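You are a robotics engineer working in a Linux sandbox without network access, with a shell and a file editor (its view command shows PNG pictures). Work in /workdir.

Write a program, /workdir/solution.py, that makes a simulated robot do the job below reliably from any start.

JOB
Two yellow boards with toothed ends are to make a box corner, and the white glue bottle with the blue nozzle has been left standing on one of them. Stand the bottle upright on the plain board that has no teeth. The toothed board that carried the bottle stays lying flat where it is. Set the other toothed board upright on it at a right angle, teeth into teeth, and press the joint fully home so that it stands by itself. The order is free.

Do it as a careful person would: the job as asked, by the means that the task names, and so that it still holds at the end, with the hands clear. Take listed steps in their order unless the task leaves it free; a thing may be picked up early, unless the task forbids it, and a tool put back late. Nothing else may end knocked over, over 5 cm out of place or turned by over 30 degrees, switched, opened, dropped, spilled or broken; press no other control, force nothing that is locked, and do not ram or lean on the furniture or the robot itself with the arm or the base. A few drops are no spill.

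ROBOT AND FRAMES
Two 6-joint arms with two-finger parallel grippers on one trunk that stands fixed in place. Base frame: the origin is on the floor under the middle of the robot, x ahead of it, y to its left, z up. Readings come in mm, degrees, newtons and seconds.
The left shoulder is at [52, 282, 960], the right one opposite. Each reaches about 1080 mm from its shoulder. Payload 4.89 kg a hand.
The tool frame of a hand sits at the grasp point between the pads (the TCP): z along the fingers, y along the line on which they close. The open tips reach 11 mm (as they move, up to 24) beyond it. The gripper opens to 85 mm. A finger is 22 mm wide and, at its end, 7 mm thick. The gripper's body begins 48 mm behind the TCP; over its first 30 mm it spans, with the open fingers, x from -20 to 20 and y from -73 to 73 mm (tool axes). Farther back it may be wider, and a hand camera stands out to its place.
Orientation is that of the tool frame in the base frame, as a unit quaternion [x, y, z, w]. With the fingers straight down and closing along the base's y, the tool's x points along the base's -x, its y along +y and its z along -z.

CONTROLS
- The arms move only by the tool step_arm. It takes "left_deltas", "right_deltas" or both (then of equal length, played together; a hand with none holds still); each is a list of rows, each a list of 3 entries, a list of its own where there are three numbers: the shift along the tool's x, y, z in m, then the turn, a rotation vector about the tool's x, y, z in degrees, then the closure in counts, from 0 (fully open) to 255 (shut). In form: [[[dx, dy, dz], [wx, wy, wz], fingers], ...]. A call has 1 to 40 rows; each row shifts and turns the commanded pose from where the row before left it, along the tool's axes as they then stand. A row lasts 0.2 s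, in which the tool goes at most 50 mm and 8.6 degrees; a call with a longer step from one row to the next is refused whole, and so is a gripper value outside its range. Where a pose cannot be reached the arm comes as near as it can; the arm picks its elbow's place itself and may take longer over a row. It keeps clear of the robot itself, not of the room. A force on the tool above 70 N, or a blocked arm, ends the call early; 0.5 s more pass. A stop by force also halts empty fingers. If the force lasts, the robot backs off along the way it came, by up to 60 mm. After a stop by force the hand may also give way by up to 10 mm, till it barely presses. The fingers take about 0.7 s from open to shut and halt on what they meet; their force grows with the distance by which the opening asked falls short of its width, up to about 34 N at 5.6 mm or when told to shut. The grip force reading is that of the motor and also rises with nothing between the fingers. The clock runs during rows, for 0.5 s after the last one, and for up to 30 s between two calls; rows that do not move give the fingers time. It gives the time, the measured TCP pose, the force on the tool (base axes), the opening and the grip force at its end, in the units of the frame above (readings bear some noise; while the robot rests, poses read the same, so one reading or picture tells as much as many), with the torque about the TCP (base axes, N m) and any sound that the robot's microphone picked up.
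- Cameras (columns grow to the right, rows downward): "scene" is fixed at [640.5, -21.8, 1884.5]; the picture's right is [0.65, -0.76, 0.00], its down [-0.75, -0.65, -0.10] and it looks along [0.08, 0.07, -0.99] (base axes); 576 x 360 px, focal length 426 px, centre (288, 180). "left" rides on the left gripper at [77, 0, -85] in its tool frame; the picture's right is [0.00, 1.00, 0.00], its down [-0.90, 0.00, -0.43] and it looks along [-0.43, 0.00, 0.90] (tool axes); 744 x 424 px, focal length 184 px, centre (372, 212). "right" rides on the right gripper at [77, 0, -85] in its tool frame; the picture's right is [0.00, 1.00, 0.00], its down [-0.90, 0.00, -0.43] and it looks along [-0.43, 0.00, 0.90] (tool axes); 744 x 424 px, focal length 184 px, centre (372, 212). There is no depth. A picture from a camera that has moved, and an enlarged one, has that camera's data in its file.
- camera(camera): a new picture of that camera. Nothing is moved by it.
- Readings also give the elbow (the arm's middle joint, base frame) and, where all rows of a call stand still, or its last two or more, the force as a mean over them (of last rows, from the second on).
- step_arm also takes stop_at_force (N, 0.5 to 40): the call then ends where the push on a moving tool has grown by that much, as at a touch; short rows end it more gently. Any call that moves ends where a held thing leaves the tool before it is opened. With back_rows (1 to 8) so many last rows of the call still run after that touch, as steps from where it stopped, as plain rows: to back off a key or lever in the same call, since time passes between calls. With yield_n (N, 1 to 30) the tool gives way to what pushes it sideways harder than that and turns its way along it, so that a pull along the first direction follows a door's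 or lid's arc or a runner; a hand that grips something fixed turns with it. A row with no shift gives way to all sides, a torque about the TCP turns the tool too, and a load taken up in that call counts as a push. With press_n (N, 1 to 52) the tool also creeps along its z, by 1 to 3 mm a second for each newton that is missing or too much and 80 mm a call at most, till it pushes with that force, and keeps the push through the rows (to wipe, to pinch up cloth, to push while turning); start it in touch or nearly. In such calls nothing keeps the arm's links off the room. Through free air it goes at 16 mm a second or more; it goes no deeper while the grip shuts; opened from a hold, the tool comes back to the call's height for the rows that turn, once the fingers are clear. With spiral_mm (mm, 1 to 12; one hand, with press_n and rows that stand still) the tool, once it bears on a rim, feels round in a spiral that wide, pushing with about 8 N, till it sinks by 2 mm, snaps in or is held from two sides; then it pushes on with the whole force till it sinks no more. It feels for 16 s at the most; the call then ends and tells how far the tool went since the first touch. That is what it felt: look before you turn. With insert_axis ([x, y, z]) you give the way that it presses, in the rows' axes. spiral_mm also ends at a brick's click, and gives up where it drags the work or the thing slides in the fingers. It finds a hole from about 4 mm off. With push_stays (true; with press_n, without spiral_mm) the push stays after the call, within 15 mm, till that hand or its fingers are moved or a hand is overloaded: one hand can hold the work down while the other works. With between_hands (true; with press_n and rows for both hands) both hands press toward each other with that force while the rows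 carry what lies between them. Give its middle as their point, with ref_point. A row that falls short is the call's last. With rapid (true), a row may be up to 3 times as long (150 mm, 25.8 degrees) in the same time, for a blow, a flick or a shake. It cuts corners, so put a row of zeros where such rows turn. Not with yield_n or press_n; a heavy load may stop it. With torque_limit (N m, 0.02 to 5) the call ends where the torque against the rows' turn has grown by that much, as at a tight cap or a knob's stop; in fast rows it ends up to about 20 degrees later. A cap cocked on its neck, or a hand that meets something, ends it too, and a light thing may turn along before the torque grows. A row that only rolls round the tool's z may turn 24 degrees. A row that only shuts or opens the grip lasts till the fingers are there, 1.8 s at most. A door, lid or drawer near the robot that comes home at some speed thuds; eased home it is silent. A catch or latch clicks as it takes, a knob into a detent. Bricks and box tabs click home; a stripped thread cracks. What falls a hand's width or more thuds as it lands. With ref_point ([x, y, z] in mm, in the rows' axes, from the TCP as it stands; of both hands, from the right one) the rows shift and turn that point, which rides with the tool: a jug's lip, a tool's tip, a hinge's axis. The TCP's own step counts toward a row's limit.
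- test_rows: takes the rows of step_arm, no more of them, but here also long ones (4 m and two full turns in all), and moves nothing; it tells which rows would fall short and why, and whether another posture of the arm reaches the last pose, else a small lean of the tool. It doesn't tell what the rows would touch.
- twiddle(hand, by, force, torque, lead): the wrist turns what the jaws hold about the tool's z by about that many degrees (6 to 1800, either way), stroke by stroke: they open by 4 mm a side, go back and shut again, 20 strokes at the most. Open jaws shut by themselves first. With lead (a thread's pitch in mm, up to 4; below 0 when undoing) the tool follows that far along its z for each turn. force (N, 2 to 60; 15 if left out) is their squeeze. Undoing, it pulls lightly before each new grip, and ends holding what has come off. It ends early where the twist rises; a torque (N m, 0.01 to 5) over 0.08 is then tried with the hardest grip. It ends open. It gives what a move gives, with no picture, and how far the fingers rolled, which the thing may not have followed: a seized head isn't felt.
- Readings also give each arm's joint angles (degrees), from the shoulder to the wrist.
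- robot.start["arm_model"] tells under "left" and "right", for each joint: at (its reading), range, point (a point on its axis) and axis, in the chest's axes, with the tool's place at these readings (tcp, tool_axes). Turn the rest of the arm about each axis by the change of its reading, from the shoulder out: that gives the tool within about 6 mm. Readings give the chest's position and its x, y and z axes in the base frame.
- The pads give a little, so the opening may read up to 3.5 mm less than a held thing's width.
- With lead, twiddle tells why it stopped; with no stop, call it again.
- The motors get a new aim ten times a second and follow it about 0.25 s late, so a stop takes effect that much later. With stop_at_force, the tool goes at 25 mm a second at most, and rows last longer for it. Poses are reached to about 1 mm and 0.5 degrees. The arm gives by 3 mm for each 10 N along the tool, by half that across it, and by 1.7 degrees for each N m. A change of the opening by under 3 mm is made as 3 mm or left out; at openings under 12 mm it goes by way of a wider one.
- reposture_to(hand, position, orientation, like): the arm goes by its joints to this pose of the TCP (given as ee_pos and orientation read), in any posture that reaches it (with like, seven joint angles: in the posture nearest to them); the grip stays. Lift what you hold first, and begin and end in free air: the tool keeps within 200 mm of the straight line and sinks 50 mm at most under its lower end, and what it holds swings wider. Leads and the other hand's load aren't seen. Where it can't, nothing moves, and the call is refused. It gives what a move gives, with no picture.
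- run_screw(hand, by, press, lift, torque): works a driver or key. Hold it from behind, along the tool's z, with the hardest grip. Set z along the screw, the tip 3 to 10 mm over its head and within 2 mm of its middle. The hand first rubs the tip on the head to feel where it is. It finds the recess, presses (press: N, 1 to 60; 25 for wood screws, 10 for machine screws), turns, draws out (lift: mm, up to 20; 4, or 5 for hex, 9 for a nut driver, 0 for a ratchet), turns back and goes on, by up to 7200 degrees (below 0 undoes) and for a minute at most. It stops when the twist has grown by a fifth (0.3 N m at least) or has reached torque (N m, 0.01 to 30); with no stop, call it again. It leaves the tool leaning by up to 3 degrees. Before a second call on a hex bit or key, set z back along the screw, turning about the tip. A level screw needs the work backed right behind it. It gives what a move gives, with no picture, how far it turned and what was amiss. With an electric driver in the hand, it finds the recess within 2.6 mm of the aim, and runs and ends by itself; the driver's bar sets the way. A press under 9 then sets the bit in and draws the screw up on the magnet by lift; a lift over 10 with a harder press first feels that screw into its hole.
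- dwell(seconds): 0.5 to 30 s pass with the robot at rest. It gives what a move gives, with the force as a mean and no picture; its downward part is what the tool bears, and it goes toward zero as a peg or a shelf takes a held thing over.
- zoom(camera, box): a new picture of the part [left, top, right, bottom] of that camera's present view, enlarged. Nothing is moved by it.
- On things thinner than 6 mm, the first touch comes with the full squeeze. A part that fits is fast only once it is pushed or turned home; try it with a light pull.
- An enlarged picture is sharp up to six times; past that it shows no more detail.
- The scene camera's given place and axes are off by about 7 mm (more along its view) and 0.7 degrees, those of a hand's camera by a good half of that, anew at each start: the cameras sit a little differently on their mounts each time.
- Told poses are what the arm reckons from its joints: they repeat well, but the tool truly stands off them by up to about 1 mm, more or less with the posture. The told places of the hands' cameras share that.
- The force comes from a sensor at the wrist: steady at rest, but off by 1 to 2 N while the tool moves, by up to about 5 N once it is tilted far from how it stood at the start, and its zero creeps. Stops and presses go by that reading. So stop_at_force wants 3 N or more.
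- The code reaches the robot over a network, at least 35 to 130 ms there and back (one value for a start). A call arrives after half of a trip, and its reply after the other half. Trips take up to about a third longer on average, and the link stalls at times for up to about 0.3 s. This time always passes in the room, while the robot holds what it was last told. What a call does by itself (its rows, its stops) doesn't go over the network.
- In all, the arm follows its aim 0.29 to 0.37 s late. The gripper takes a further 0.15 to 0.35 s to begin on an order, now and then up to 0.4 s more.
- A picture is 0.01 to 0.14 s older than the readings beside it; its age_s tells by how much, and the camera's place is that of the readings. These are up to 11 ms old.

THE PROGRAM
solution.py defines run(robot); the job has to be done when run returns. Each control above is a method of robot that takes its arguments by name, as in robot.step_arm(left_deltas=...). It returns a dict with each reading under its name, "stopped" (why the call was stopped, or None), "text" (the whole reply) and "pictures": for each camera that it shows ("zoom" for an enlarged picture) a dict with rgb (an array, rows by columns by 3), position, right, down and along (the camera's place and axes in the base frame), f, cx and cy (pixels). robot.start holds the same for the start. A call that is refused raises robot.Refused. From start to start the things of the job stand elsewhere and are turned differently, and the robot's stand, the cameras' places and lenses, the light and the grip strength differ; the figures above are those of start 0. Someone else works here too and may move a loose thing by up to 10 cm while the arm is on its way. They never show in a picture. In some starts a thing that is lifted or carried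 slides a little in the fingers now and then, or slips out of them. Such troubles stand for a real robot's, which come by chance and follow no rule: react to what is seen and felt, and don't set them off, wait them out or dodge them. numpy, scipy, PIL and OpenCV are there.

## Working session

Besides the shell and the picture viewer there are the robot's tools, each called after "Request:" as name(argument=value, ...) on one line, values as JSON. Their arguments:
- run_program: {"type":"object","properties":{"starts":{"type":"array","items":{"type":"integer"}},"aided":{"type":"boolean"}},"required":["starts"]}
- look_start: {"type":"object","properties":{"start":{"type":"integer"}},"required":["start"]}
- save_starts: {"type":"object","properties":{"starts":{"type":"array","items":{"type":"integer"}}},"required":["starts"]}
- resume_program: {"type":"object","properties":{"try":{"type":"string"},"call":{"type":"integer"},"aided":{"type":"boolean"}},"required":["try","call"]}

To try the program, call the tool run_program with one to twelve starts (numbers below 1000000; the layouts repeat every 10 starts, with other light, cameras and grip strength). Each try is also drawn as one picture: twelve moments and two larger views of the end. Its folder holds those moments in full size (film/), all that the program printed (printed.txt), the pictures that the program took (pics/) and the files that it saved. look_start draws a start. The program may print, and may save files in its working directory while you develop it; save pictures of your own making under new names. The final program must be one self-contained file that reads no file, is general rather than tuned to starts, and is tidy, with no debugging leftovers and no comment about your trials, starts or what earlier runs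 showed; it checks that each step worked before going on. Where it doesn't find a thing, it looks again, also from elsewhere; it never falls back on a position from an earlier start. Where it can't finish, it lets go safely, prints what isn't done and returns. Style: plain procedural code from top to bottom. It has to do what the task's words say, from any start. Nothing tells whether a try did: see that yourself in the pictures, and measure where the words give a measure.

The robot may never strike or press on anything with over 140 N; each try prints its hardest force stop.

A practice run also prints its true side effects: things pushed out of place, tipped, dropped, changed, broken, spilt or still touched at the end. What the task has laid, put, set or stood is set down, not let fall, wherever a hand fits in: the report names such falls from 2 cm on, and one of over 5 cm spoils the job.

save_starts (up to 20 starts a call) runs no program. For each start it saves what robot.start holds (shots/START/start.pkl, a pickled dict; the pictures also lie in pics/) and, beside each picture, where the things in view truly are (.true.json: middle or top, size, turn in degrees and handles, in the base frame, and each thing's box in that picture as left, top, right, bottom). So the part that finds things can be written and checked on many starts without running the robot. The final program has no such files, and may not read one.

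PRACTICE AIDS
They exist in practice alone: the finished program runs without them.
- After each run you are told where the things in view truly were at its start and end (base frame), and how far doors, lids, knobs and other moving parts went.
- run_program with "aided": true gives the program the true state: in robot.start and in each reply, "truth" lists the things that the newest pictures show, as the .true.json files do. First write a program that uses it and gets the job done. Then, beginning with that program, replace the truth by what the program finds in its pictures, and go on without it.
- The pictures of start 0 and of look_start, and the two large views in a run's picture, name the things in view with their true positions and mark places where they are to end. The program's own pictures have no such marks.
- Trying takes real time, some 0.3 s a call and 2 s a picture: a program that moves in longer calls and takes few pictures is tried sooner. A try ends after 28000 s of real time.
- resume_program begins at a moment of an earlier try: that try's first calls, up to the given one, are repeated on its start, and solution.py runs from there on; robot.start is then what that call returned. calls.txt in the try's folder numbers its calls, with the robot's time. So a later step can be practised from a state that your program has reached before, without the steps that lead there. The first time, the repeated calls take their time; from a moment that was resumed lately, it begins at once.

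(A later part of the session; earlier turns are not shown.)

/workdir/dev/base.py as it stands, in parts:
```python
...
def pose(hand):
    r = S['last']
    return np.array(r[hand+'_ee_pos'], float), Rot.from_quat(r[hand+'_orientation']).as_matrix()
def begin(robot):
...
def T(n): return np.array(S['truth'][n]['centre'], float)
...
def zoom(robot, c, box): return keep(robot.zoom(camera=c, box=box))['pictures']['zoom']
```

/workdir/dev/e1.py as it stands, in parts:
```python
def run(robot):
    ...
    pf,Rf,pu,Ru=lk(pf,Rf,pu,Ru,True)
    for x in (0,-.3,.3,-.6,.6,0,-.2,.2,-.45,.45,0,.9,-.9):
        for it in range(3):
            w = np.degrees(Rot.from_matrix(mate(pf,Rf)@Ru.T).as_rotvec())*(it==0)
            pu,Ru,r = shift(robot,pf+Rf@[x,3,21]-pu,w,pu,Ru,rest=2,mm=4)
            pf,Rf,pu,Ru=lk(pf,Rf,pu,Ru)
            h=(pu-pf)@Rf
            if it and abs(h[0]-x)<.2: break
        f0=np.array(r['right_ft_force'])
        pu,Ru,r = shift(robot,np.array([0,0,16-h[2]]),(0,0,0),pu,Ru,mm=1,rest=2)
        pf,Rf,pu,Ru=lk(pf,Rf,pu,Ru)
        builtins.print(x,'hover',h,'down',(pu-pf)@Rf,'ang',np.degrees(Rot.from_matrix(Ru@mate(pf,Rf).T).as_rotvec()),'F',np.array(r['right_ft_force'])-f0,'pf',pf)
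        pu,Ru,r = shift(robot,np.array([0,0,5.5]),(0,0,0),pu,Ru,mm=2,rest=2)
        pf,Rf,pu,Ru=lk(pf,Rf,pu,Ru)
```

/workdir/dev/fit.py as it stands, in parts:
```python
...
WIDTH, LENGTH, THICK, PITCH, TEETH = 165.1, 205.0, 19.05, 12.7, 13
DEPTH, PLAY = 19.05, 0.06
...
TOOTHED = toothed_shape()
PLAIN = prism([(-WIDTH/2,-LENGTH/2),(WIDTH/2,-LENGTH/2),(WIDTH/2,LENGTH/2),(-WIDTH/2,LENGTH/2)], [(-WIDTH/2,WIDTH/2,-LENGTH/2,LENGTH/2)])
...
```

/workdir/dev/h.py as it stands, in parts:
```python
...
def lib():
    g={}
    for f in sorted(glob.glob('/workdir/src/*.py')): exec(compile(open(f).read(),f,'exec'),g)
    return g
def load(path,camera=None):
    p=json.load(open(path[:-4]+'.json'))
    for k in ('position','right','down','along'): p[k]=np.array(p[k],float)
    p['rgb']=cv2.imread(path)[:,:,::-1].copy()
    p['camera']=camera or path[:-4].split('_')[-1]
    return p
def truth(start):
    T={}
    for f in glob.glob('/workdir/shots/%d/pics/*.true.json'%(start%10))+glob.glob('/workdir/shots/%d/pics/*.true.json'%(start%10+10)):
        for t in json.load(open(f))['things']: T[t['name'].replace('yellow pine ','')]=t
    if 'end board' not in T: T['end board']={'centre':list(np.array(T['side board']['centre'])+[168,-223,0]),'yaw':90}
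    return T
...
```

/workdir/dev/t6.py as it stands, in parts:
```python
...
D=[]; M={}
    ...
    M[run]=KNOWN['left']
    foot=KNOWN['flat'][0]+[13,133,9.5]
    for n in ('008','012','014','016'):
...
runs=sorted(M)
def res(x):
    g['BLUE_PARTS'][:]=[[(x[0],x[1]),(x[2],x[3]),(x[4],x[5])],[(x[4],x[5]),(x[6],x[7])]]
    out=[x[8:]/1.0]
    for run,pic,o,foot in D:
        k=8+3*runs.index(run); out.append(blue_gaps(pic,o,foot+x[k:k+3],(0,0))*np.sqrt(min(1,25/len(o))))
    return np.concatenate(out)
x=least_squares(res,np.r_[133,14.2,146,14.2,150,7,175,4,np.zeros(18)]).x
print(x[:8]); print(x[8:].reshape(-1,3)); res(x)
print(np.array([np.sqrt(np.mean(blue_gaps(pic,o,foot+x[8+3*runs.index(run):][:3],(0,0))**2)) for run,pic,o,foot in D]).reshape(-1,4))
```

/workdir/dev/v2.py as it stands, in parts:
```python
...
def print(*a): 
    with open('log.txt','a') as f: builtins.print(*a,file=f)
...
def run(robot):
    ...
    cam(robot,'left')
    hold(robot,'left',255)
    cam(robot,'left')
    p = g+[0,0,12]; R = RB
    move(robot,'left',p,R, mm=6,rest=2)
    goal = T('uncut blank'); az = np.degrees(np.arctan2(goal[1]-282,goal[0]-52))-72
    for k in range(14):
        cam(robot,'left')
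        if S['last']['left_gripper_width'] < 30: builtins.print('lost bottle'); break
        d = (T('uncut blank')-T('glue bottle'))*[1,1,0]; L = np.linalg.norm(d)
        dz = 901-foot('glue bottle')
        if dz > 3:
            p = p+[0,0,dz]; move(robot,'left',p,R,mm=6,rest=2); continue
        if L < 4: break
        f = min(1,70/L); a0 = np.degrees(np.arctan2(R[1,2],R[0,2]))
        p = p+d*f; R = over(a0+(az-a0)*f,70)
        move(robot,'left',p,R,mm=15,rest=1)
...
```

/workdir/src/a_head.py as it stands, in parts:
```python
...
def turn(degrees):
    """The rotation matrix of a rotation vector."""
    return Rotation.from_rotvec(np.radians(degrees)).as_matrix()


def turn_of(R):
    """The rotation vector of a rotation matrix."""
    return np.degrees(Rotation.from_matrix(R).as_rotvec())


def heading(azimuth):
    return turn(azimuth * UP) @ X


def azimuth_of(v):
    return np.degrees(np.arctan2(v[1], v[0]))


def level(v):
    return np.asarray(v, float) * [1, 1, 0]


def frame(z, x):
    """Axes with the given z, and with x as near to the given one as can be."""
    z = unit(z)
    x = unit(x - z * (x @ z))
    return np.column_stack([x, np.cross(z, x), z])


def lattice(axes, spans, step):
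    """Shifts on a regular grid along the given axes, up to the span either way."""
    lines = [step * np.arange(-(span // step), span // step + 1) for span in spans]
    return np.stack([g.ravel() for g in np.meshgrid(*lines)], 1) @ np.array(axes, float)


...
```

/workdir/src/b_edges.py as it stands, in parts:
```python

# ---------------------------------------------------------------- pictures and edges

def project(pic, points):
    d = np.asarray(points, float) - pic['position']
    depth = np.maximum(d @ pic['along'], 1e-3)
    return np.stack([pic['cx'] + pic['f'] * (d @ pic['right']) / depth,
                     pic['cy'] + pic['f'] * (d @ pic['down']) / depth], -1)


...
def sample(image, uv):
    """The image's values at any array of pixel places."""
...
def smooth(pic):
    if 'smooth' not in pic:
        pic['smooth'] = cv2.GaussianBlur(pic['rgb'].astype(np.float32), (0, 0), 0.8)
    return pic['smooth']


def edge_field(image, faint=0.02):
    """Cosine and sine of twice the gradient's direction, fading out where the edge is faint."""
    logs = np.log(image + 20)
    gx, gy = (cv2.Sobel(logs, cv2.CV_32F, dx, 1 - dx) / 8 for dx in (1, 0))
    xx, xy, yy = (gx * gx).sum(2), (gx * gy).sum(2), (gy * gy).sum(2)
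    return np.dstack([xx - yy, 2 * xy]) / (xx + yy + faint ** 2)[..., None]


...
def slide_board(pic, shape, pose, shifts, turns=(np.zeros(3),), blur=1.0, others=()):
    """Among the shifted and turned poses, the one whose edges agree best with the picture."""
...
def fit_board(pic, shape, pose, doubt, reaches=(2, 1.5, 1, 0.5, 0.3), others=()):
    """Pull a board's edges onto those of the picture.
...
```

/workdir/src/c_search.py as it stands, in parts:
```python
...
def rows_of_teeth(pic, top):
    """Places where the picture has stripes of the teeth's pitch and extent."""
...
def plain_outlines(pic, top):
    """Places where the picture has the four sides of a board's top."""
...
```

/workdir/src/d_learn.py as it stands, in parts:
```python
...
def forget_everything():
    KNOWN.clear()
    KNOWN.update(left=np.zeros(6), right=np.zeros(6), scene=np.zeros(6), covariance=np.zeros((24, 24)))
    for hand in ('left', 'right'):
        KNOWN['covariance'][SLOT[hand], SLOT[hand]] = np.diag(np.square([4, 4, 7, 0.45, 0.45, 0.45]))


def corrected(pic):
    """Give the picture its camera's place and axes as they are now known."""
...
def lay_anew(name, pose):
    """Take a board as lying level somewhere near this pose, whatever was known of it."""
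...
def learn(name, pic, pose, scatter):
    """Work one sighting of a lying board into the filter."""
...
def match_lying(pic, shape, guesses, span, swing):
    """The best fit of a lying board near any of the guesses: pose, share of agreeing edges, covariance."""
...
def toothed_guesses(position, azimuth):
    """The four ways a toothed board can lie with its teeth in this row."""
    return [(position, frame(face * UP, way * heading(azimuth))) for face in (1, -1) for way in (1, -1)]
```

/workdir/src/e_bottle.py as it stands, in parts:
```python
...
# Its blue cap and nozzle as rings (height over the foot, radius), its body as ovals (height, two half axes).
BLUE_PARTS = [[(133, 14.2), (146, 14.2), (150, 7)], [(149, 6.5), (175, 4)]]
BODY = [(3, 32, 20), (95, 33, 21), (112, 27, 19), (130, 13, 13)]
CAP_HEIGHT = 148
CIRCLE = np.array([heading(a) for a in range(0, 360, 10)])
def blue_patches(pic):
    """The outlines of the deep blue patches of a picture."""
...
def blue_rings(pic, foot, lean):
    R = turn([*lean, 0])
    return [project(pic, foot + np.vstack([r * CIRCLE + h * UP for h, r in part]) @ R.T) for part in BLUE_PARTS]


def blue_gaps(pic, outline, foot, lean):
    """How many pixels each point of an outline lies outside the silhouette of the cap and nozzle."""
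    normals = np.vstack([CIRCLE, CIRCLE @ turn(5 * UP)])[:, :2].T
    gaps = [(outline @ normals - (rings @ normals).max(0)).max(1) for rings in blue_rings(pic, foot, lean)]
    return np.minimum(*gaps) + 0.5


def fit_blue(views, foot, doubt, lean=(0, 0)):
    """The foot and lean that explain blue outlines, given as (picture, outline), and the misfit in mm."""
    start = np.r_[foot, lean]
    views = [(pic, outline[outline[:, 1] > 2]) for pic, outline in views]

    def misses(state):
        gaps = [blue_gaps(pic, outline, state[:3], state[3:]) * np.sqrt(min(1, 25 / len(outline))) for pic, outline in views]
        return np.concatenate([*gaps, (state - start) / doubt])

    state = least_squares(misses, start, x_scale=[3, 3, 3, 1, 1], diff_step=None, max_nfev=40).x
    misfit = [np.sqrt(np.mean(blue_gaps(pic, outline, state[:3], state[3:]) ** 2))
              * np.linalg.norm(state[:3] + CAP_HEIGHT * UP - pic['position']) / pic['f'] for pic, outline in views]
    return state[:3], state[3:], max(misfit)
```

```bash
cd /workdir && python3 - <<'E'
s=open('src/e_bottle.py').read()
s=s.replace("[[(133, 14.2), (146, 14.2), (150, 7)], [(149, 6.5), (175, 4)]]","[[(133.4, 12.8), (149.2, 13.7), (152.4, 6.8)], [(152.4, 6.8), (175, 3)]]").replace(", diff_step=None","")
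s+='''
def spot_bottle(pic, floor):
    """The foot of the bottle, if the picture shows it upright at about this height; and its view."""
    best = (2.5, None, None)
    for outline in blue_patches(pic):
        way = ray(pic, outline.mean(0))
        reach = (floor + CAP_HEIGHT - pic['position'][2]) / min(way[2], -1e-3)
        foot = pic['position'] + reach * way - CAP_HEIGHT * UP
        if not (reach > 0 and SEARCH_X[0] < foot[0] < SEARCH_X[-1] and SEARCH_Y[0] < foot[1] < SEARCH_Y[-1]):
            continue
        foot, _, misfit = fit_blue([(pic, outline)], foot, [50, 50, 6, 0.3, 0.3])
        expected = cv2.contourArea(cv2.convexHull(np.vstack(blue_rings(pic, foot, (0, 0))).astype(np.float32)))
        size = cv2.contourArea(cv2.convexHull(outline.astype(np.float32))) / expected
        if 0.5 < size < 1.4 and misfit < best[0]:
            best = (misfit, foot, (pic, outline))
    return best[1:]


def bottle_azimuth(pics, foot):
    """The direction of the bottle's long side, from its body's outline."""
    oval = np.sign(CIRCLE) * np.abs(CIRCLE) ** 0.7
    body = np.vstack([oval * [a, b, 0] + h * UP for h, a, b in BODY])
    azimuths = np.arange(0, 180, 5)
    scores = np.zeros(len(azimuths))
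    for pic in pics:
        field = cv2.GaussianBlur(edge_field(smooth(pic), 0.05), (0, 0), 1.5)
        for k, azimuth in enumerate(azimuths):
            hull = cv2.convexHull(project(pic, foot + body @ turn(azimuth * UP).T).astype(np.float32))[:, 0]
            side = np.roll(hull, -1, axis=0) - hull
            angle, length = 2 * np.arctan2(side[:, 0], -side[:, 1]), np.linalg.norm(side, axis=1)
            found = sample(field, hull + np.linspace(0.1, 0.9, 5)[:, None, None] * side).mean(0)
            scores[k] += np.average(found[:, 0] * np.cos(angle) + found[:, 1] * np.sin(angle), weights=length)
    return azimuths[scores.argmax()]

'''
open('src/e_bottle.py','w').write(s)
E
cat > dev/t7.py <<'E'
from h import *
import pickle
g=lib(); globals().update({k:v for k,v in g.items() if not k.startswith('__')})
M=pickle.load(open('mounts.pkl','rb'))
for run in M:
    s=int(run.split('start')[1]); T=truth(s); R='/workdir/runs/%s/pics/'%run
    forget_everything(); KNOWN['left']=M[run]; tr=np.array(T['glue bottle']['centre'])*[1,1,0]+[0,0,889]
    out=run; V=[]
    for n in ('004_right','005_left','008_left','012_left','014_left'):
        pic=corrected(load(R+n+'.png')); t=time.time(); foot,view=spot_bottle(pic,889)
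        out+=' '+(str(np.round(foot-tr)) if foot is not None else 'None'); V.append(view)
    foot,lean,mis=fit_blue([v for v in V[2:4] if v],tr+3,[30,30,30,.5,.5])
    print(out,'two',foot-tr,round(mis,1),'az',[bottle_azimuth([V[k][0] for k in ks],foot) for ks in ([1],[2],[3],[1,2,3])],round(time.time()-t,2))
    lefts=[f for f in sorted(glob.glob(R+'*left.png'))][6:]
    log=[l for l in open('/workdir/runs/%s/log.txt'%run) if 'glue' in l]
    print('   truth',[re.findall(r'\] (-?[\d.]+) (\d+) \[(\d+)',l)[0][1:] for l in log])
    rel=None; out=''
    for f in lefts[:-8]:
        pic=corrected(load(f)); A=np.column_stack([pic['right'],pic['down'],pic['along']])
        if rel is not None: foot=pic['position']+A@rel
        c=project(pic,foot+148*UP); P=blue_patches(pic)
        o=max(P,key=lambda o:len(o)-np.linalg.norm(o.mean(0)-c))
        foot,lean,mis=fit_blue([(pic,o)],foot,[15,15,15,4,4]); rel=(foot-pic['position'])@A
        out+=' (%.0f %.1f %.1f)'%(np.hypot(*lean),foot[2],mis)
    print('   seen',out)
E
cd dev && python3 t7.py
```

```text
011_start4 [ 10.  18. -13.] [  9. -16. -15.] [ -0.  -3. -11.] [ -1. -12.  -6.] [-1. -1. -1.] two [-0.85  0.16 -0.18] 1.2 az [np.int64(95), np.int64(90), np.int64(90), np.int64(95)] 0.19
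   truth [('0', '889'), ('0', '901'), ('1', '897'), ('1', '901'), ('1', '897'), ('1', '901'), ('2', '901'), ('3', '896'), ('3', '901'), ('3', '901'), ('3', '901'), ('3', '888'), ('0', '889')]
   seen  (1 887.8 0.2) (1 900.0 0.3) (3 896.7 0.4) (3 900.6 0.3) (2 897.0 0.6) (2 901.3 0.5) (3 900.7 0.7) (5 896.6 0.7) (5 901.1 0.7) (5 901.2 0.8) (6 901.6 0.9) (29 921.9 0.8) (0 1122.4 1.2) (14 1150.5 1.0) (9 1144.1 0.4)
011_start9 [-1.  2. -5.] [  8.  -9. -11.] [-0. -2. -5.] [ 0. -7. -4.] [-0.  2. -0.] two [-0.52 -0.61 -0.77] 0.8 az [np.int64(95), np.int64(95), np.int64(90), np.int64(90)] 0.2
   truth [('0', '889'), ('0', '900'), ('0', '900'), ('0', '900'), ('0', '900'), ('1', '897'), ('1', '901'), ('1', '900'), ('1', '889'), ('0', '889')]
   seen  (1 887.8 0.3) (1 899.1 0.3) (1 899.3 0.3) (2 899.1 0.3) (2 895.6 0.6) (2 899.9 0.7) (2 899.4 0.8) (14 911.4 1.4) (4 1076.2 2.8) (13 911.1 1.2)
012_start6 [ 1. 10. -4.] [ 18.  -9. -16.] [ 0. -1. -9.] [  0. -10.  -6.] [-0.  2. -1.] two [-0.68  1.49 -0.03] 1.1 az [np.int64(100), np.int64(90), np.int64(85), np.int64(90)] 0.2
   truth [('0', '889'), ('0', '900'), ('0', '889'), ('0', '889'), ('0', '901'), ('0', '901'), ('0', '901'), ('0', '901'), ('0', '889')]Traceback (most recent call last):
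  File "/workdir/dev/t7.py", line 22, in <module>
    o=max(P,key=lambda o:len(o)-np.linalg.norm(o.mean(0)-c))
ValueError: max() iterable argument is empty
```

```bash
cd /workdir/dev && python3 - <<'E'
s=open('t6.py').read()
s=s.replace("out=[x[8:]/1.0]","out=[x[8:26]/1.0]").replace("(0,0))*np.sqrt(min(1,25/len(o))))","(0,0))*np.sqrt(min(1,25/len(o)))+x[26]*np.sqrt(min(1,25/len(o))))").replace("np.zeros(18)","np.zeros(19)").replace("x[8:].reshape(-1,3)","x[8:26].reshape(-1,3),x[26]")
s=s.replace("np.mean(blue_gaps(pic,o,foot+x[8+3*runs.index(run):][:3],(0,0))**2)","np.mean((blue_gaps(pic,o,foot+x[8+3*runs.index(run):][:3],(0,0))+x[26])**2)")
s=s.replace("[13,133,9.5]","[12.4,134,9.5]")
s+='''
rows=[]
for run,pic,o,foot in D[:8]:
    f=foot+x[8+3*runs.index(run):][:3]; c=project(pic,f+152*UP); w=int(max(12,30*184/np.linalg.norm(f+150*UP-pic['position'])*1.3)); x0,y0=max(0,int(c[0]-w)),max(0,int(c[1]-w)); k=380/(2*w)
    im=cv2.resize(pic['rgb'][y0:y0+2*w,x0:x0+2*w,::-1].copy(),(380,380),interpolation=cv2.INTER_CUBIC)
    for r in blue_rings(pic,f,(0,0)): cv2.polylines(im,[cv2.convexHull(((r-[x0,y0])*k).astype(np.int32))],True,(0,0,255))
    for u in o: cv2.circle(im,((u-[x0,y0])*k).astype(int),1,(0,255,0),-1)
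    rows.append(im)
cv2.imwrite('../m.png',np.vstack([np.hstack(rows[:4]),np.hstack(rows[4:])]))
'''
open('t6.py','w').write(s)
E
python3 t6.py
```

```text
[132.9   13.28 149.08  14.18 152.38   7.13 175.04   3.18]
[[-0.05 -0.3  -0.25]
 [-0.27  0.52  0.14]
 [-0.64  0.26 -0.57]
 [-0.16  0.43  0.32]
 [-0.95  0.14 -0.27]
 [-1.19 -1.08  0.63]] 0.7576252753423328
[[0.52 0.79 0.89 0.97]
 [0.49 0.7  0.99 1.09]
 [0.47 0.99 0.83 1.  ]
 [1.22 1.29 1.13 0.99]
 [0.49 0.96 1.02 0.99]
 [0.63 0.57 0.97 0.87]]
```

View /workdir/m.png

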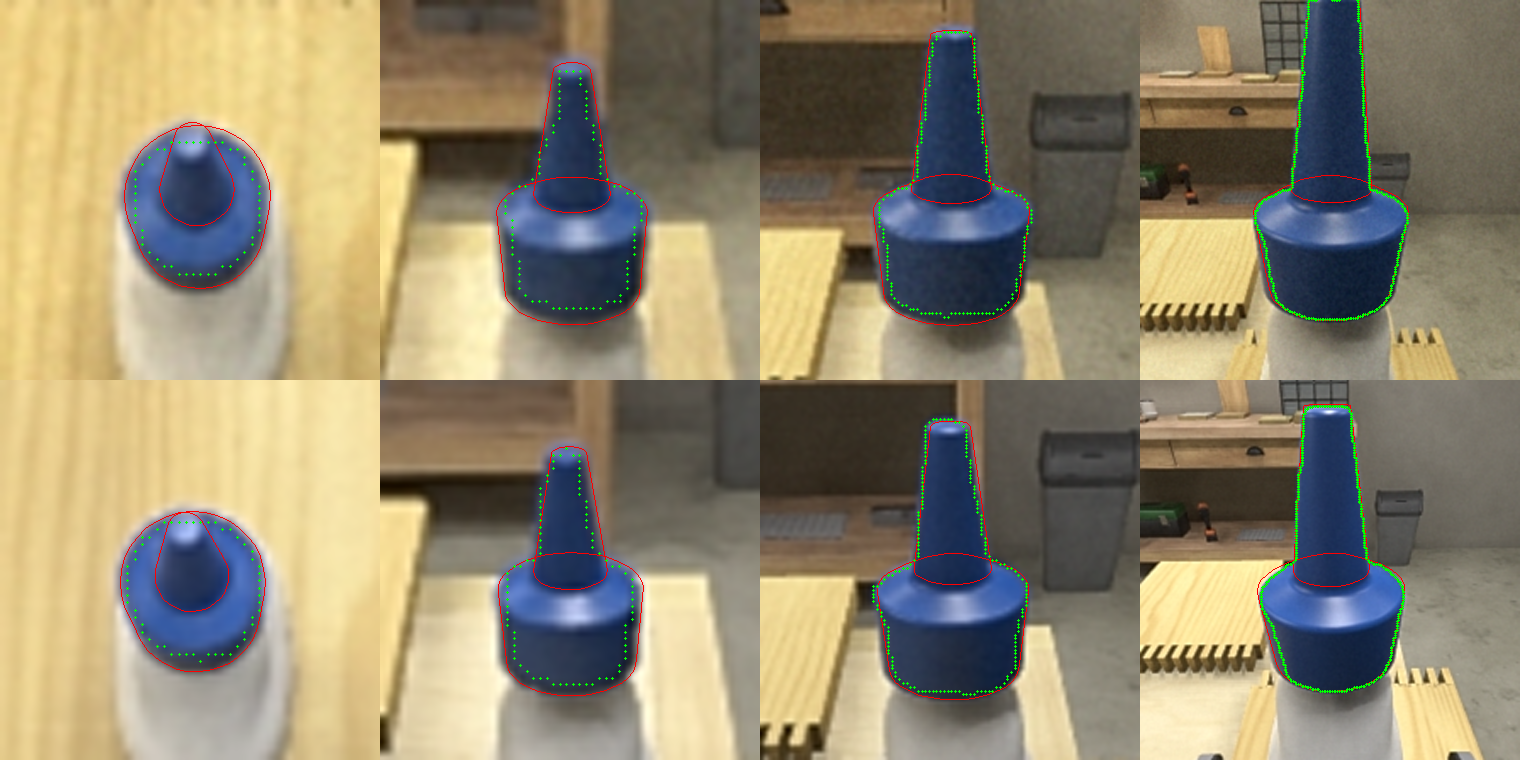

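```bash
cd /workdir && python3 - <<'E'
s=open('src/e_bottle.py').read()
s=s.replace("[[(133.4, 12.8), (149.2, 13.7), (152.4, 6.8)], [(152.4, 6.8), (175, 3)]]","[[(133, 13.3), (149, 14.2), (152.4, 7.1)], [(152.4, 7.1), (175, 3.2)]]")
s=s.replace("np.minimum(*gaps) + 0.5","np.minimum(*gaps) + 1.2").replace("[50, 50, 6, 0.3, 0.3]","[50, 50, 1, 0.3, 0.3]")
s=s.replace("return azimuths[scores.argmax()]","return float(azimuths[scores.argmax()])")
open('src/e_bottle.py','w').write(s)
E
cat > src/f_arms.py <<'E'

# ---------------------------------------------------------------- arms and cameras

OPEN, WIDE, AJAR, SHUT = 0, 105, 150, 255
NOW = {}


def note(*words):  #dev
    with open('log.txt', 'a') as log:  #dev
        print('%6.1f' % NOW['time_s'], *[np.round(w, 2).tolist() if isinstance(w, (np.ndarray, float)) else w for w in words], file=log)  #dev
#dev
#dev
def take_in(reply):
    """Keep a reply's readings, and follow by ear whether the joint has snapped home."""
    NOW.update(reply)
    for line in reply['text'].splitlines():
        if line.startswith('heard:'):
            note(line)  #dev
            for word in line.replace(',', ' ').split():
                NOW['snapped'] = {'snap': True, 'pop': False}.get(word, NOW['snapped'])
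    return reply


def begin(robot):
    NOW.clear()
    NOW.update(snapped=False, grip={'left': OPEN, 'right': OPEN}, lens={})
    take_in(robot.start)
    forget_everything()
    for hand in ('left', 'right'):
        pic, (p, R) = robot.start['pictures'][hand], tool(hand)
        NOW['lens'][hand] = {**{key: pic[key] @ R for key in ('right', 'down', 'along')},
                             'position': (pic['position'] - p) @ R}


def tool(hand):
    return np.array(NOW[hand + '_ee_pos'], float), Rotation.from_quat(NOW[hand + '_orientation']).as_matrix()


def opening(hand):
    return NOW[hand + '_gripper_width']


def move(robot, hand, *poses, grip=None, pace=35, swing=7, rest=1, **options):
    """Take the tool through the poses, at most pace mm and swing degrees a row. True if it arrived."""
    if grip is not None:
        NOW['grip'][hand] = grip
    grip = NOW['grip'][hand]
    p, R = tool(hand)
    rows = []
    for goal, axes in poses:
        twist = turn_of(R.T @ axes)
        count = int(max(1, np.ceil(np.linalg.norm(goal - p) / pace), np.ceil(np.linalg.norm(twist) / swing)))
        for k in range(count):
            shift = (goal - p) @ R @ turn(twist * k / count) / count / 1000
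            rows.append([shift.tolist(), (twist / count).tolist(), grip])
        p, R = goal, axes
    rows += [[[0, 0, 0], [0, 0, 0], grip]] * rest
    for first in range(0, len(rows), 40):
        if take_in(robot.step_arm(**{hand + '_deltas': rows[first:first + 40]}, **options))['stopped']:
            break
    reached, axes = tool(hand)
    note('move', hand, reached, 'off', reached - p, turn_of(axes @ R.T), 'F', NOW[hand + '_ft_force'], 'w', opening(hand), (NOW['stopped'] or '')[:110])  #dev
    return not NOW['stopped'] and np.linalg.norm(reached - p) < 6 and np.linalg.norm(turn_of(axes @ R.T)) < 3


def nudge(robot, hand, shift, **options):
    p, R = tool(hand)
    return move(robot, hand, (p + shift, R), **options)


def fingers(robot, hand, grip):
    move(robot, hand, grip=grip)


def carried(pose, before, after):
    """Where a held thing is once the tool has gone from one pose to another."""
    Q = after[1] @ before[1].T
    return after[0] + Q @ (pose[0] - before[0]), Q @ pose[1]


def leaning(azimuth, tilt, camera_side):
    """Tool axes: fingers tilted from straight down toward an azimuth, the camera ahead (1) or behind (-1)."""
    ahead, tilt = heading(azimuth), np.radians(tilt)
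    return frame(np.sin(tilt) * ahead - np.cos(tilt) * UP, camera_side * (np.cos(tilt) * ahead + np.sin(tilt) * UP))


def look(robot, camera):
    return corrected({**take_in(robot.camera(camera=camera))['pictures'][camera], 'camera': camera})


def look_closer(robot, hand, points):
    """An enlarged picture from a hand's camera of the part of its view that holds these points."""
    p, R = tool(hand)
    wide = {key: R @ value for key, value in NOW['lens'][hand].items()}
    wide['position'] += p
    wide = corrected({**robot.start['pictures'][hand], **wide, 'camera': hand})
    uv, size = project(wide, points), np.array(wide['rgb'].shape[1::-1])
    low = np.clip(uv.min(0) - 3, 0, size - 40)
    high = np.clip(uv.max(0) + 3, low + 40, size)
    reply = take_in(robot.zoom(camera=hand, box=[int(value) for value in (*low, *high)]))
    return corrected({**reply['pictures']['zoom'], 'camera': hand})


def corners(pose, low, high):
    """The corners of a box given in a pose's own axes."""
    return pose[0] + np.array([(x, y, z) for x in (low[0], high[0]) for y in (low[1], high[1])
                               for z in (low[2], high[2])]) @ pose[1].T

E
cat > src/g_find.py <<'E'

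# ---------------------------------------------------------------- finding the things

# Poses from which each hand overlooks the bench: its usual one, then others to look again from.
OUTLOOKS = {
    'left': [(np.array(p, float), leaning(azimuth, tilt, -1)) for p, azimuth, tilt in
             [((600, 220, 1230), 0, 22), ((680, 370, 1200), 0, 12), ((560, 130, 1240), -15, 28)]],
    'right': [(np.array(p, float), leaning(azimuth, tilt, -1)) for p, azimuth, tilt in
              [((620, -250, 1200), 0, 25), ((700, -340, 1200), 0, 15), ((560, -200, 1230), 15, 28)]]}
WORK_HEIGHTS = (890, 870, 910, 850, 930)


def board_top():
    """The height of a lying board's upper face."""
    return KNOWN['flat'][0][2] + THICK / 2


def middle(pose):
    """A toothed board's pose, moved from its teeth to its middle."""
    return pose[0] + pose[1][:, 1] * (BACK + LENGTH / 2), pose[1]


def inside(pose, point):
    """How far a point lies inside the outline of a lying board with this middle (below 0: outside)."""
    room = [WIDTH / 2, LENGTH / 2] - np.abs((point - pose[0]) @ pose[1])[:2]
    return room.min() if room.max() > 0 else -np.linalg.norm(room)


def look_at_board(robot, hand, poses, margin):
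    boxes = [corners(pose, [-WIDTH / 2 - margin, BACK - margin, -THICK], [WIDTH / 2 + margin, DEPTH + margin, THICK])
             for pose in poses]
    return look_closer(robot, hand, np.vstack(boxes))


def sight(robot, hand, name):
    """Measure a lying toothed board again where it was last seen. True if it is there."""
    pic = look_at_board(robot, hand, [KNOWN[name]], 12)
    pose, share, scatter = match_lying(pic, TOOTHED, [KNOWN[name]], 16, 1.5)
    if share > 0.6:
        learn(name, pic, pose, scatter)
    note('sight', hand, name, share, pose[0], 'est', KNOWN[name][0], azimuth_of(KNOWN[name][1][:, 1]), 'mount', KNOWN[hand])  #dev
    return share > 0.6


def search(robot, hand, name, wide, top, is_it):
    """Search a picture for the lying toothed board that passes the test. True if it is found."""
    for score, position, azimuth in rows_of_teeth(wide, top):
        guesses = [guess for guess in toothed_guesses(position, azimuth) if is_it(guess)]
        if score < 0.25 or not guesses:
            continue
        pic = look_at_board(robot, hand, guesses, 15)
        pose, share, scatter = match_lying(pic, TOOTHED, guesses, 20, 4.5)
        note('search', hand, name, float(score), position, share, pose[0], azimuth_of(pose[1][:, 1]), pose[1][2, 2])  #dev
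        if share > 0.6 and abs(pose[1][2, 2]) > 0.99:
            lay_anew(name, pose)
            learn(name, pic, pose, scatter)
            return True
    return False


def find_carrier(robot):
    """Find the toothed board on which the bottle stands; it is the one that stays flat."""
    for outlook in OUTLOOKS['left']:
        move(robot, 'left', outlook)
        wide = look(robot, 'left')
        for top in WORK_HEIGHTS:
            foot, _ = spot_bottle(wide, top)
            note('first spot', foot)  #dev
            if foot is not None and search(robot, 'left', 'flat', wide, top, lambda pose: inside(middle(pose), foot) > -15):
                return True
    return False


def find_loose(robot):
    """Find the other toothed board, lying anywhere on the bench."""
    for outlook in OUTLOOKS['right']:
        move(robot, 'right', outlook)
        if 'loose' in KNOWN and sight(robot, 'right', 'loose'):
            return True
        flat = KNOWN['flat'][0]
        if search(robot, 'right', 'loose', look(robot, 'right'), board_top(),
                  lambda pose: np.linalg.norm(pose[0] - flat) > 25):
            return True
    return False


def match_plain(robot, hand, guess):
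    """The plain board's pose near a guess, and the share of its edges that agree."""
    reach = np.array([WIDTH / 2 + 25, LENGTH / 2 + 25, THICK])
    pic = look_closer(robot, hand, corners(guess, -reach, reach))
    _, pose = slide_board(pic, PLAIN, guess, lattice([X, Y], [20, 20], 2), [a * UP for a in np.arange(-4, 5)], 1.3)
    pose, share, _ = fit_board(pic, PLAIN, pose, [8, 8, 5, 0.5, 0.5, 2], (3, 2, 1.5, 1))
    note('plain', hand, guess[0], '->', pose[0], azimuth_of(pose[1][:, 1]), share)  #dev
    return (level(pose[0]) + guess[0][2] * UP, frame(UP, pose[1][:, 0])), share


def see_plain(robot, hand, last):
    """The plain board as this hand's camera sees it now, or None. last: where it was, if known."""
    if last is not None:
        pose, share = match_plain(robot, hand, last)
        if share > 0.55:
            return pose
    toothed = [middle(KNOWN[name]) for name in ('flat', 'loose') if name in KNOWN]
    best, best_share = None, 0.6
    for camera, count in ((hand, 2), ('scene', 1)):
        places = [(position, turn(azimuth * UP)) for _, position, azimuth in plain_outlines(look(robot, camera), board_top())
                  if all(inside(board, position) < -50 for board in toothed)]
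        for guess in places[:count]:
            pose, share = match_plain(robot, hand, guess)
            if share > best_share:
                best, best_share = pose, share
            if share > 0.8:
                return best
    return best


def see_bottle(robot):
    """The standing bottle as the left camera sees it now: foot, azimuth of its long side, view; or None."""
    wide = look(robot, 'left')
    foot, _ = spot_bottle(wide, board_top() - THICK / 2)
    if foot is None:
        return None
    pic = look_closer(robot, 'left', corners((foot, np.eye(3)), [-45, -45, -15], [45, 45, 195]))
    foot, view = spot_bottle(pic, board_top() - THICK / 2)
    if foot is None:
        return None
    return foot, view

E
grep -n "" runs/012_start6/printed.txt | head; python3 - <<'E'
import pickle
s=pickle.load(open('/workdir/shots/3/start.pkl','rb')); print(s['text'][:1500])
import numpy as np
for k in range(20):
    s=pickle.load(open('/workdir/shots/%d/start.pkl'%k,'rb')); print(k,s['left_ee_pos'],s['right_ee_pos'],s['left_orientation'],s['pictures']['left']['f'],s['pictures']['right']['f'],s['chest position'])
E
```

```text
1:bottle [864.0, 330.0, 976.0] 0
2:tries 1
3:press [-0.6, -6.5, 27.2] True [871.0, 1076.0] None
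4:False [870.0, 1075.0]
5:palm [-0.8, -0.5, 3.4] [747.4, -57.5, 1027.7] False [870.0, 1075.0] stopped in row 21 (right hand): the force on the tool changed by as much as was asked (hand on the other arm); the commanded pose now lies on the row's line, as far along as the tool got
6:False [870.0, 1075.0]
time_s: 0.0
left_ee_pos: [542.3, 257.0, 1205.4]
left_orientation: [0.0, 1.0, 0.0, 0.0]
left_ft_force: [0.0, 0.0, 0.0]
left_ft_torque: [0.0, 0.0, 0.0]
left_gripper_width: 85.2
left_grasp_force: 0.1
left_joint angles: [3.4, 0.6, 0.0, 80.2, 80.8, 90.0, 3.4]
left_elbow: [64.1, 413.1, 1385.1]
right_ee_pos: [515.7, -218.8, 1183.4]
right_orientation: [0.0, 1.0, 0.0, 0.0]
right_ft_force: [0.0, 0.0, 0.0]
right_ft_torque: [0.0, 0.0, 0.0]
right_gripper_width: 85.2
right_grasp_force: 0.0
right_joint angles: [8.3, -1.3, 0.0, 85.4, 84.0, 90.0, 8.2]
right_elbow: [49.2, -415.0, 1385.1]
chest position: [-0.1, -0.1, 960.0]
chest axes: [[1.0, -0.0002, 0.0], [0.0002, 1.0, 0.0], [0.0, 0.0, 1.0]]
0 [497.1, 259.0, 1186.7] [527.4, -189.6, 1181.7] [0.0, 1.0, 0.0, 0.0] 184.3 184.3 [-0.0, -0.0, 960.0]
1 [507.0, 238.2, 1169.7] [526.8, -192.3, 1203.7] [0.0, 1.0, 0.0, 0.0] 184.3 184.3 [-0.1, 0.1, 960.0]
2 [624.8, 255.8, 1128.1] [612.1, -201.6, 1125.0] [0.0, 1.0, 0.0, 0.0] 184.3 184.3 [-0.0, 0.0, 959.8]
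3 [542.3, 257.0, 1205.4] [515.7, -218.8, 1183.4] [0.0, 1.0, 0.0, 0.0] 184.3 184.3 [-0.1, -0.1, 960.0]
4 [589.8, 305.1, 1176.9] [495.8, -260.3, 1122.0] [0.0, 1.0, 0.0, 0.0] 184.3 184.3 [0.0, -0.2, 960.0]
5 [452.7, 141.8, 1216.1] [583.0, -241.9, 1117.8] [0.0, 1.0, 0.0, 0.0] 184.3 184.3 [0.1, -0.1, 959.9]
6 [530.6, 278.8, 1119.0] [439.8, -177.9, 1219.5] [0.002, 1.0, -0.001, -0.001] 184.3 184.3 [0.1, 0.0, 959.9]
7 [501.5, 250.2, 1221.1] [527.5, -189.6, 1143.0] [-0.001, 1.0, 0.0, 0.0] 184.3 184.3 [-0.1, 0.1, 960.0]
8 [573.9, 370.5, 1204.6] [522.7, -202.6, 1150.1] [0.0, 1.0, 0.0, 0.0] 184.3 184.3 [0.2, 0.2, 960.1]
9 [489.4, 273.5, 1210.6] [502.6, -248.5, 1177.0] [0.0, 1.0, 0.0, -0.001] 184.3 184.3 [0.2, -0.1, 960.1]
10 [516.1, 218.7, 1126.6] [537.0, -161.6, 1172.3] [0.0, 1.0, 0.0, 0.0] 184.3 184.3 [-0.1, 0.1, 959.9]
11 [515.7, 219.4, 1139.3] [526.6, -191.5, 1131.1] [0.0, 1.0, -0.001, 0.001] 184.3 184.3 [-0.1, -0.1, 960.0]
12 [504.1, 244.6, 1145.5] [538.9, -153.6, 1167.6] [0.0, 1.0, 0.0, -0.001] 184.3 184.3 [-0.1, -0.1, 959.9]
13 [562.5, 259.6, 1182.2] [454.4, -138.1, 1208.6] [0.0, 1.0, 0.0, 0.0] 184.3 184.3 [0.2, 0.1, 960.1]
14 [518.9, 211.9, 1204.6] [595.6, -254.0, 1155.7] [0.0, 1.0, 0.0, 0.0] 184.3 184.3 [0.1, 0.1, 960.0]
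15 [520.4, 208.3, 1183.1] [508.1, -236.5, 1172.7] [-0.001, 1.0, 0.0, 0.0] 184.3 184.3 [0.1, 0.2, 960.0]
16 [526.6, 329.2, 1143.5] [582.2, -255.7, 1150.3] [0.0, 1.0, 0.0, 0.0] 184.3 184.3 [0.1, 0.2, 959.9]
17 [524.2, 197.8, 1136.2] [539.1, -154.1, 1163.2] [0.001, 1.0, 0.0, 0.001] 184.3 184.3 [0.0, -0.1, 960.0]
18 [513.0, 226.2, 1143.5] [526.4, -193.1, 1150.3] [0.0, 1.0, -0.001, 0.001] 184.3 184.3 [0.1, 0.1, 959.9]
19 [488.0, 275.2, 1193.2] [511.8, -227.7, 1128.5] [0.0, 1.0, -0.001, 0.0] 184.3 184.3 [-0.2, -0.0, 960.2]
```

```bash
cd /workdir && ls -la . src dev runs
```

```text
.:
total 8244
drwxr-xr-x  8 agent agent    4096 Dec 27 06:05 .
drwxr-xr-x 22 root  root     4096 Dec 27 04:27 ..
drwxr-xr-x  2 agent agent    4096 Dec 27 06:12 dev
-rw-r--r--  1 agent agent 1295303 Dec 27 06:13 m.png
-rw-r--r--  1 agent agent 3629967 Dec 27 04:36 m0.png
-rw-r--r--  1 agent agent 3448232 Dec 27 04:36 m1.png
drwxr-xr-x  2 agent agent    4096 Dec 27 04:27 pics
drwxr-xr-x 29 agent agent    4096 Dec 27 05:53 runs
drwxr-xr-x 22 agent agent    4096 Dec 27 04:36 shots
-rw-r--r--  1 agent agent   21526 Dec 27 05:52 solution.py
drwxr-xr-x  2 agent agent    4096 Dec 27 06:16 src
drwxr-xr-x  3 agent agent    4096 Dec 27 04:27 start0

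dev:
total 88
drwxr-xr-x 2 agent agent 4096 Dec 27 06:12 .
drwxr-xr-x 8 agent agent 4096 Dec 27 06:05 ..
-rw-r--r-- 1 agent agent 2960 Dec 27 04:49 base.py
-rw-r--r-- 1 agent agent 1702 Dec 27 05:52 e1.py
-rw-r--r-- 1 agent agent 8001 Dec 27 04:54 fit.py
-rw-r--r-- 1 agent agent 1247 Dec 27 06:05 h.py
-rw-r--r-- 1 agent agent 1431 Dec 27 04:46 kin.py
-rw-r--r-- 1 agent agent  488 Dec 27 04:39 mont.py
-rw-r--r-- 1 agent agent  670 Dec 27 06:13 mounts.pkl
-rw-r--r-- 1 agent agent 1379 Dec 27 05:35 servo.py
-rw-r--r-- 1 agent agent  282 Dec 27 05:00 show.py
-rw-r--r-- 1 agent agent 1250 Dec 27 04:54 t1.py
-rw-r--r-- 1 agent agent 2037 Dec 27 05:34 t2.py
-rw-r--r-- 1 agent agent 1106 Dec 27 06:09 t3.py
-rw-r--r-- 1 agent agent  781 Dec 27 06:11 t4.py
-rw-r--r-- 1 agent agent 1374 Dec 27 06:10 t5.py
-rw-r--r-- 1 agent agent 2281 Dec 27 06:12 t6.py
-rw-r--r-- 1 agent agent 1549 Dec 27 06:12 t7.py
-rw-r--r-- 1 agent agent 1189 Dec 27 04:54 u.py
-rw-r--r-- 1 agent agent 7484 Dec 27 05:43 v2.py

runs:
total 116
drwxr-xr-x 29 agent agent 4096 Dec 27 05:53 .
drwxr-xr-x  8 agent agent 4096 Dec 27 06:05 ..
drwxr-xr-x  4 agent agent 4096 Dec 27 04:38 002_start0
drwxr-xr-x  4 agent agent 4096 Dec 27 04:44 003_start0
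drwxr-xr-x  4 agent agent 4096 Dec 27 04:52 004_start0
drwxr-xr-x  4 agent agent 4096 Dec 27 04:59 005_start0
drwxr-xr-x  4 agent agent 4096 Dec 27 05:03 006_start0
drwxr-xr-x  4 agent agent 4096 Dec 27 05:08 007_start0
drwxr-xr-x  4 agent agent 4096 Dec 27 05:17 008_start1
drwxr-xr-x  4 agent agent 4096 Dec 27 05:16 008_start10
drwxr-xr-x  4 agent agent 4096 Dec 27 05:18 008_start11
drwxr-xr-x  4 agent agent 4096 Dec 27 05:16 008_start12
drwxr-xr-x  4 agent agent 4096 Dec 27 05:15 008_start2
drwxr-xr-x  4 agent agent 4096 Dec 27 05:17 008_start3
drwxr-xr-x  4 agent agent 4096 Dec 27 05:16 008_start4
drwxr-xr-x  4 agent agent 4096 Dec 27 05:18 008_start5
drwxr-xr-x  4 agent agent 4096 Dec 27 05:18 008_start6
drwxr-xr-x  4 agent agent 4096 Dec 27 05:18 008_start7
drwxr-xr-x  4 agent agent 4096 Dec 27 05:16 008_start8
drwxr-xr-x  4 agent agent 4096 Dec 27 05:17 008_start9
drwxr-xr-x  3 agent agent 4096 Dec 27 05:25 009_start9
drwxr-xr-x  3 agent agent 4096 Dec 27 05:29 010_start11
drwxr-xr-x  4 agent agent 4096 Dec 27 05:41 011_start4
drwxr-xr-x  4 agent agent 4096 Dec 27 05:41 011_start9
drwxr-xr-x  4 agent agent 4096 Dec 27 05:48 012_start11
drwxr-xr-x  4 agent agent 4096 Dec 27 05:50 012_start12
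drwxr-xr-x  4 agent agent 4096 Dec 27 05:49 012_start6
drwxr-xr-x  4 agent agent 4096 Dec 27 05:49 012_start7
drwxr-xr-x  4 agent agent 4096 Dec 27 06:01 013_start12

src:
total 48
drwxr-xr-x 2 agent agent 4096 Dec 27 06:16 .
drwxr-xr-x 8 agent agent 4096 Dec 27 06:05 ..
-rw-r--r-- 1 agent agent 3083 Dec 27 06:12 a_head.py
-rw-r--r-- 1 agent agent 8077 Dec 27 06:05 b_edges.py
-rw-r--r-- 1 agent agent 3406 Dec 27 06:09 c_search.py
-rw-r--r-- 1 agent agent 3448 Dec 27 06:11 d_learn.py
-rw-r--r-- 1 agent agent 4050 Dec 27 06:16 e_bottle.py
-rw-r--r-- 1 agent agent 4350 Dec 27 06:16 f_arms.py
-rw-r--r-- 1 agent agent 5659 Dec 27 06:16 g_find.py
```

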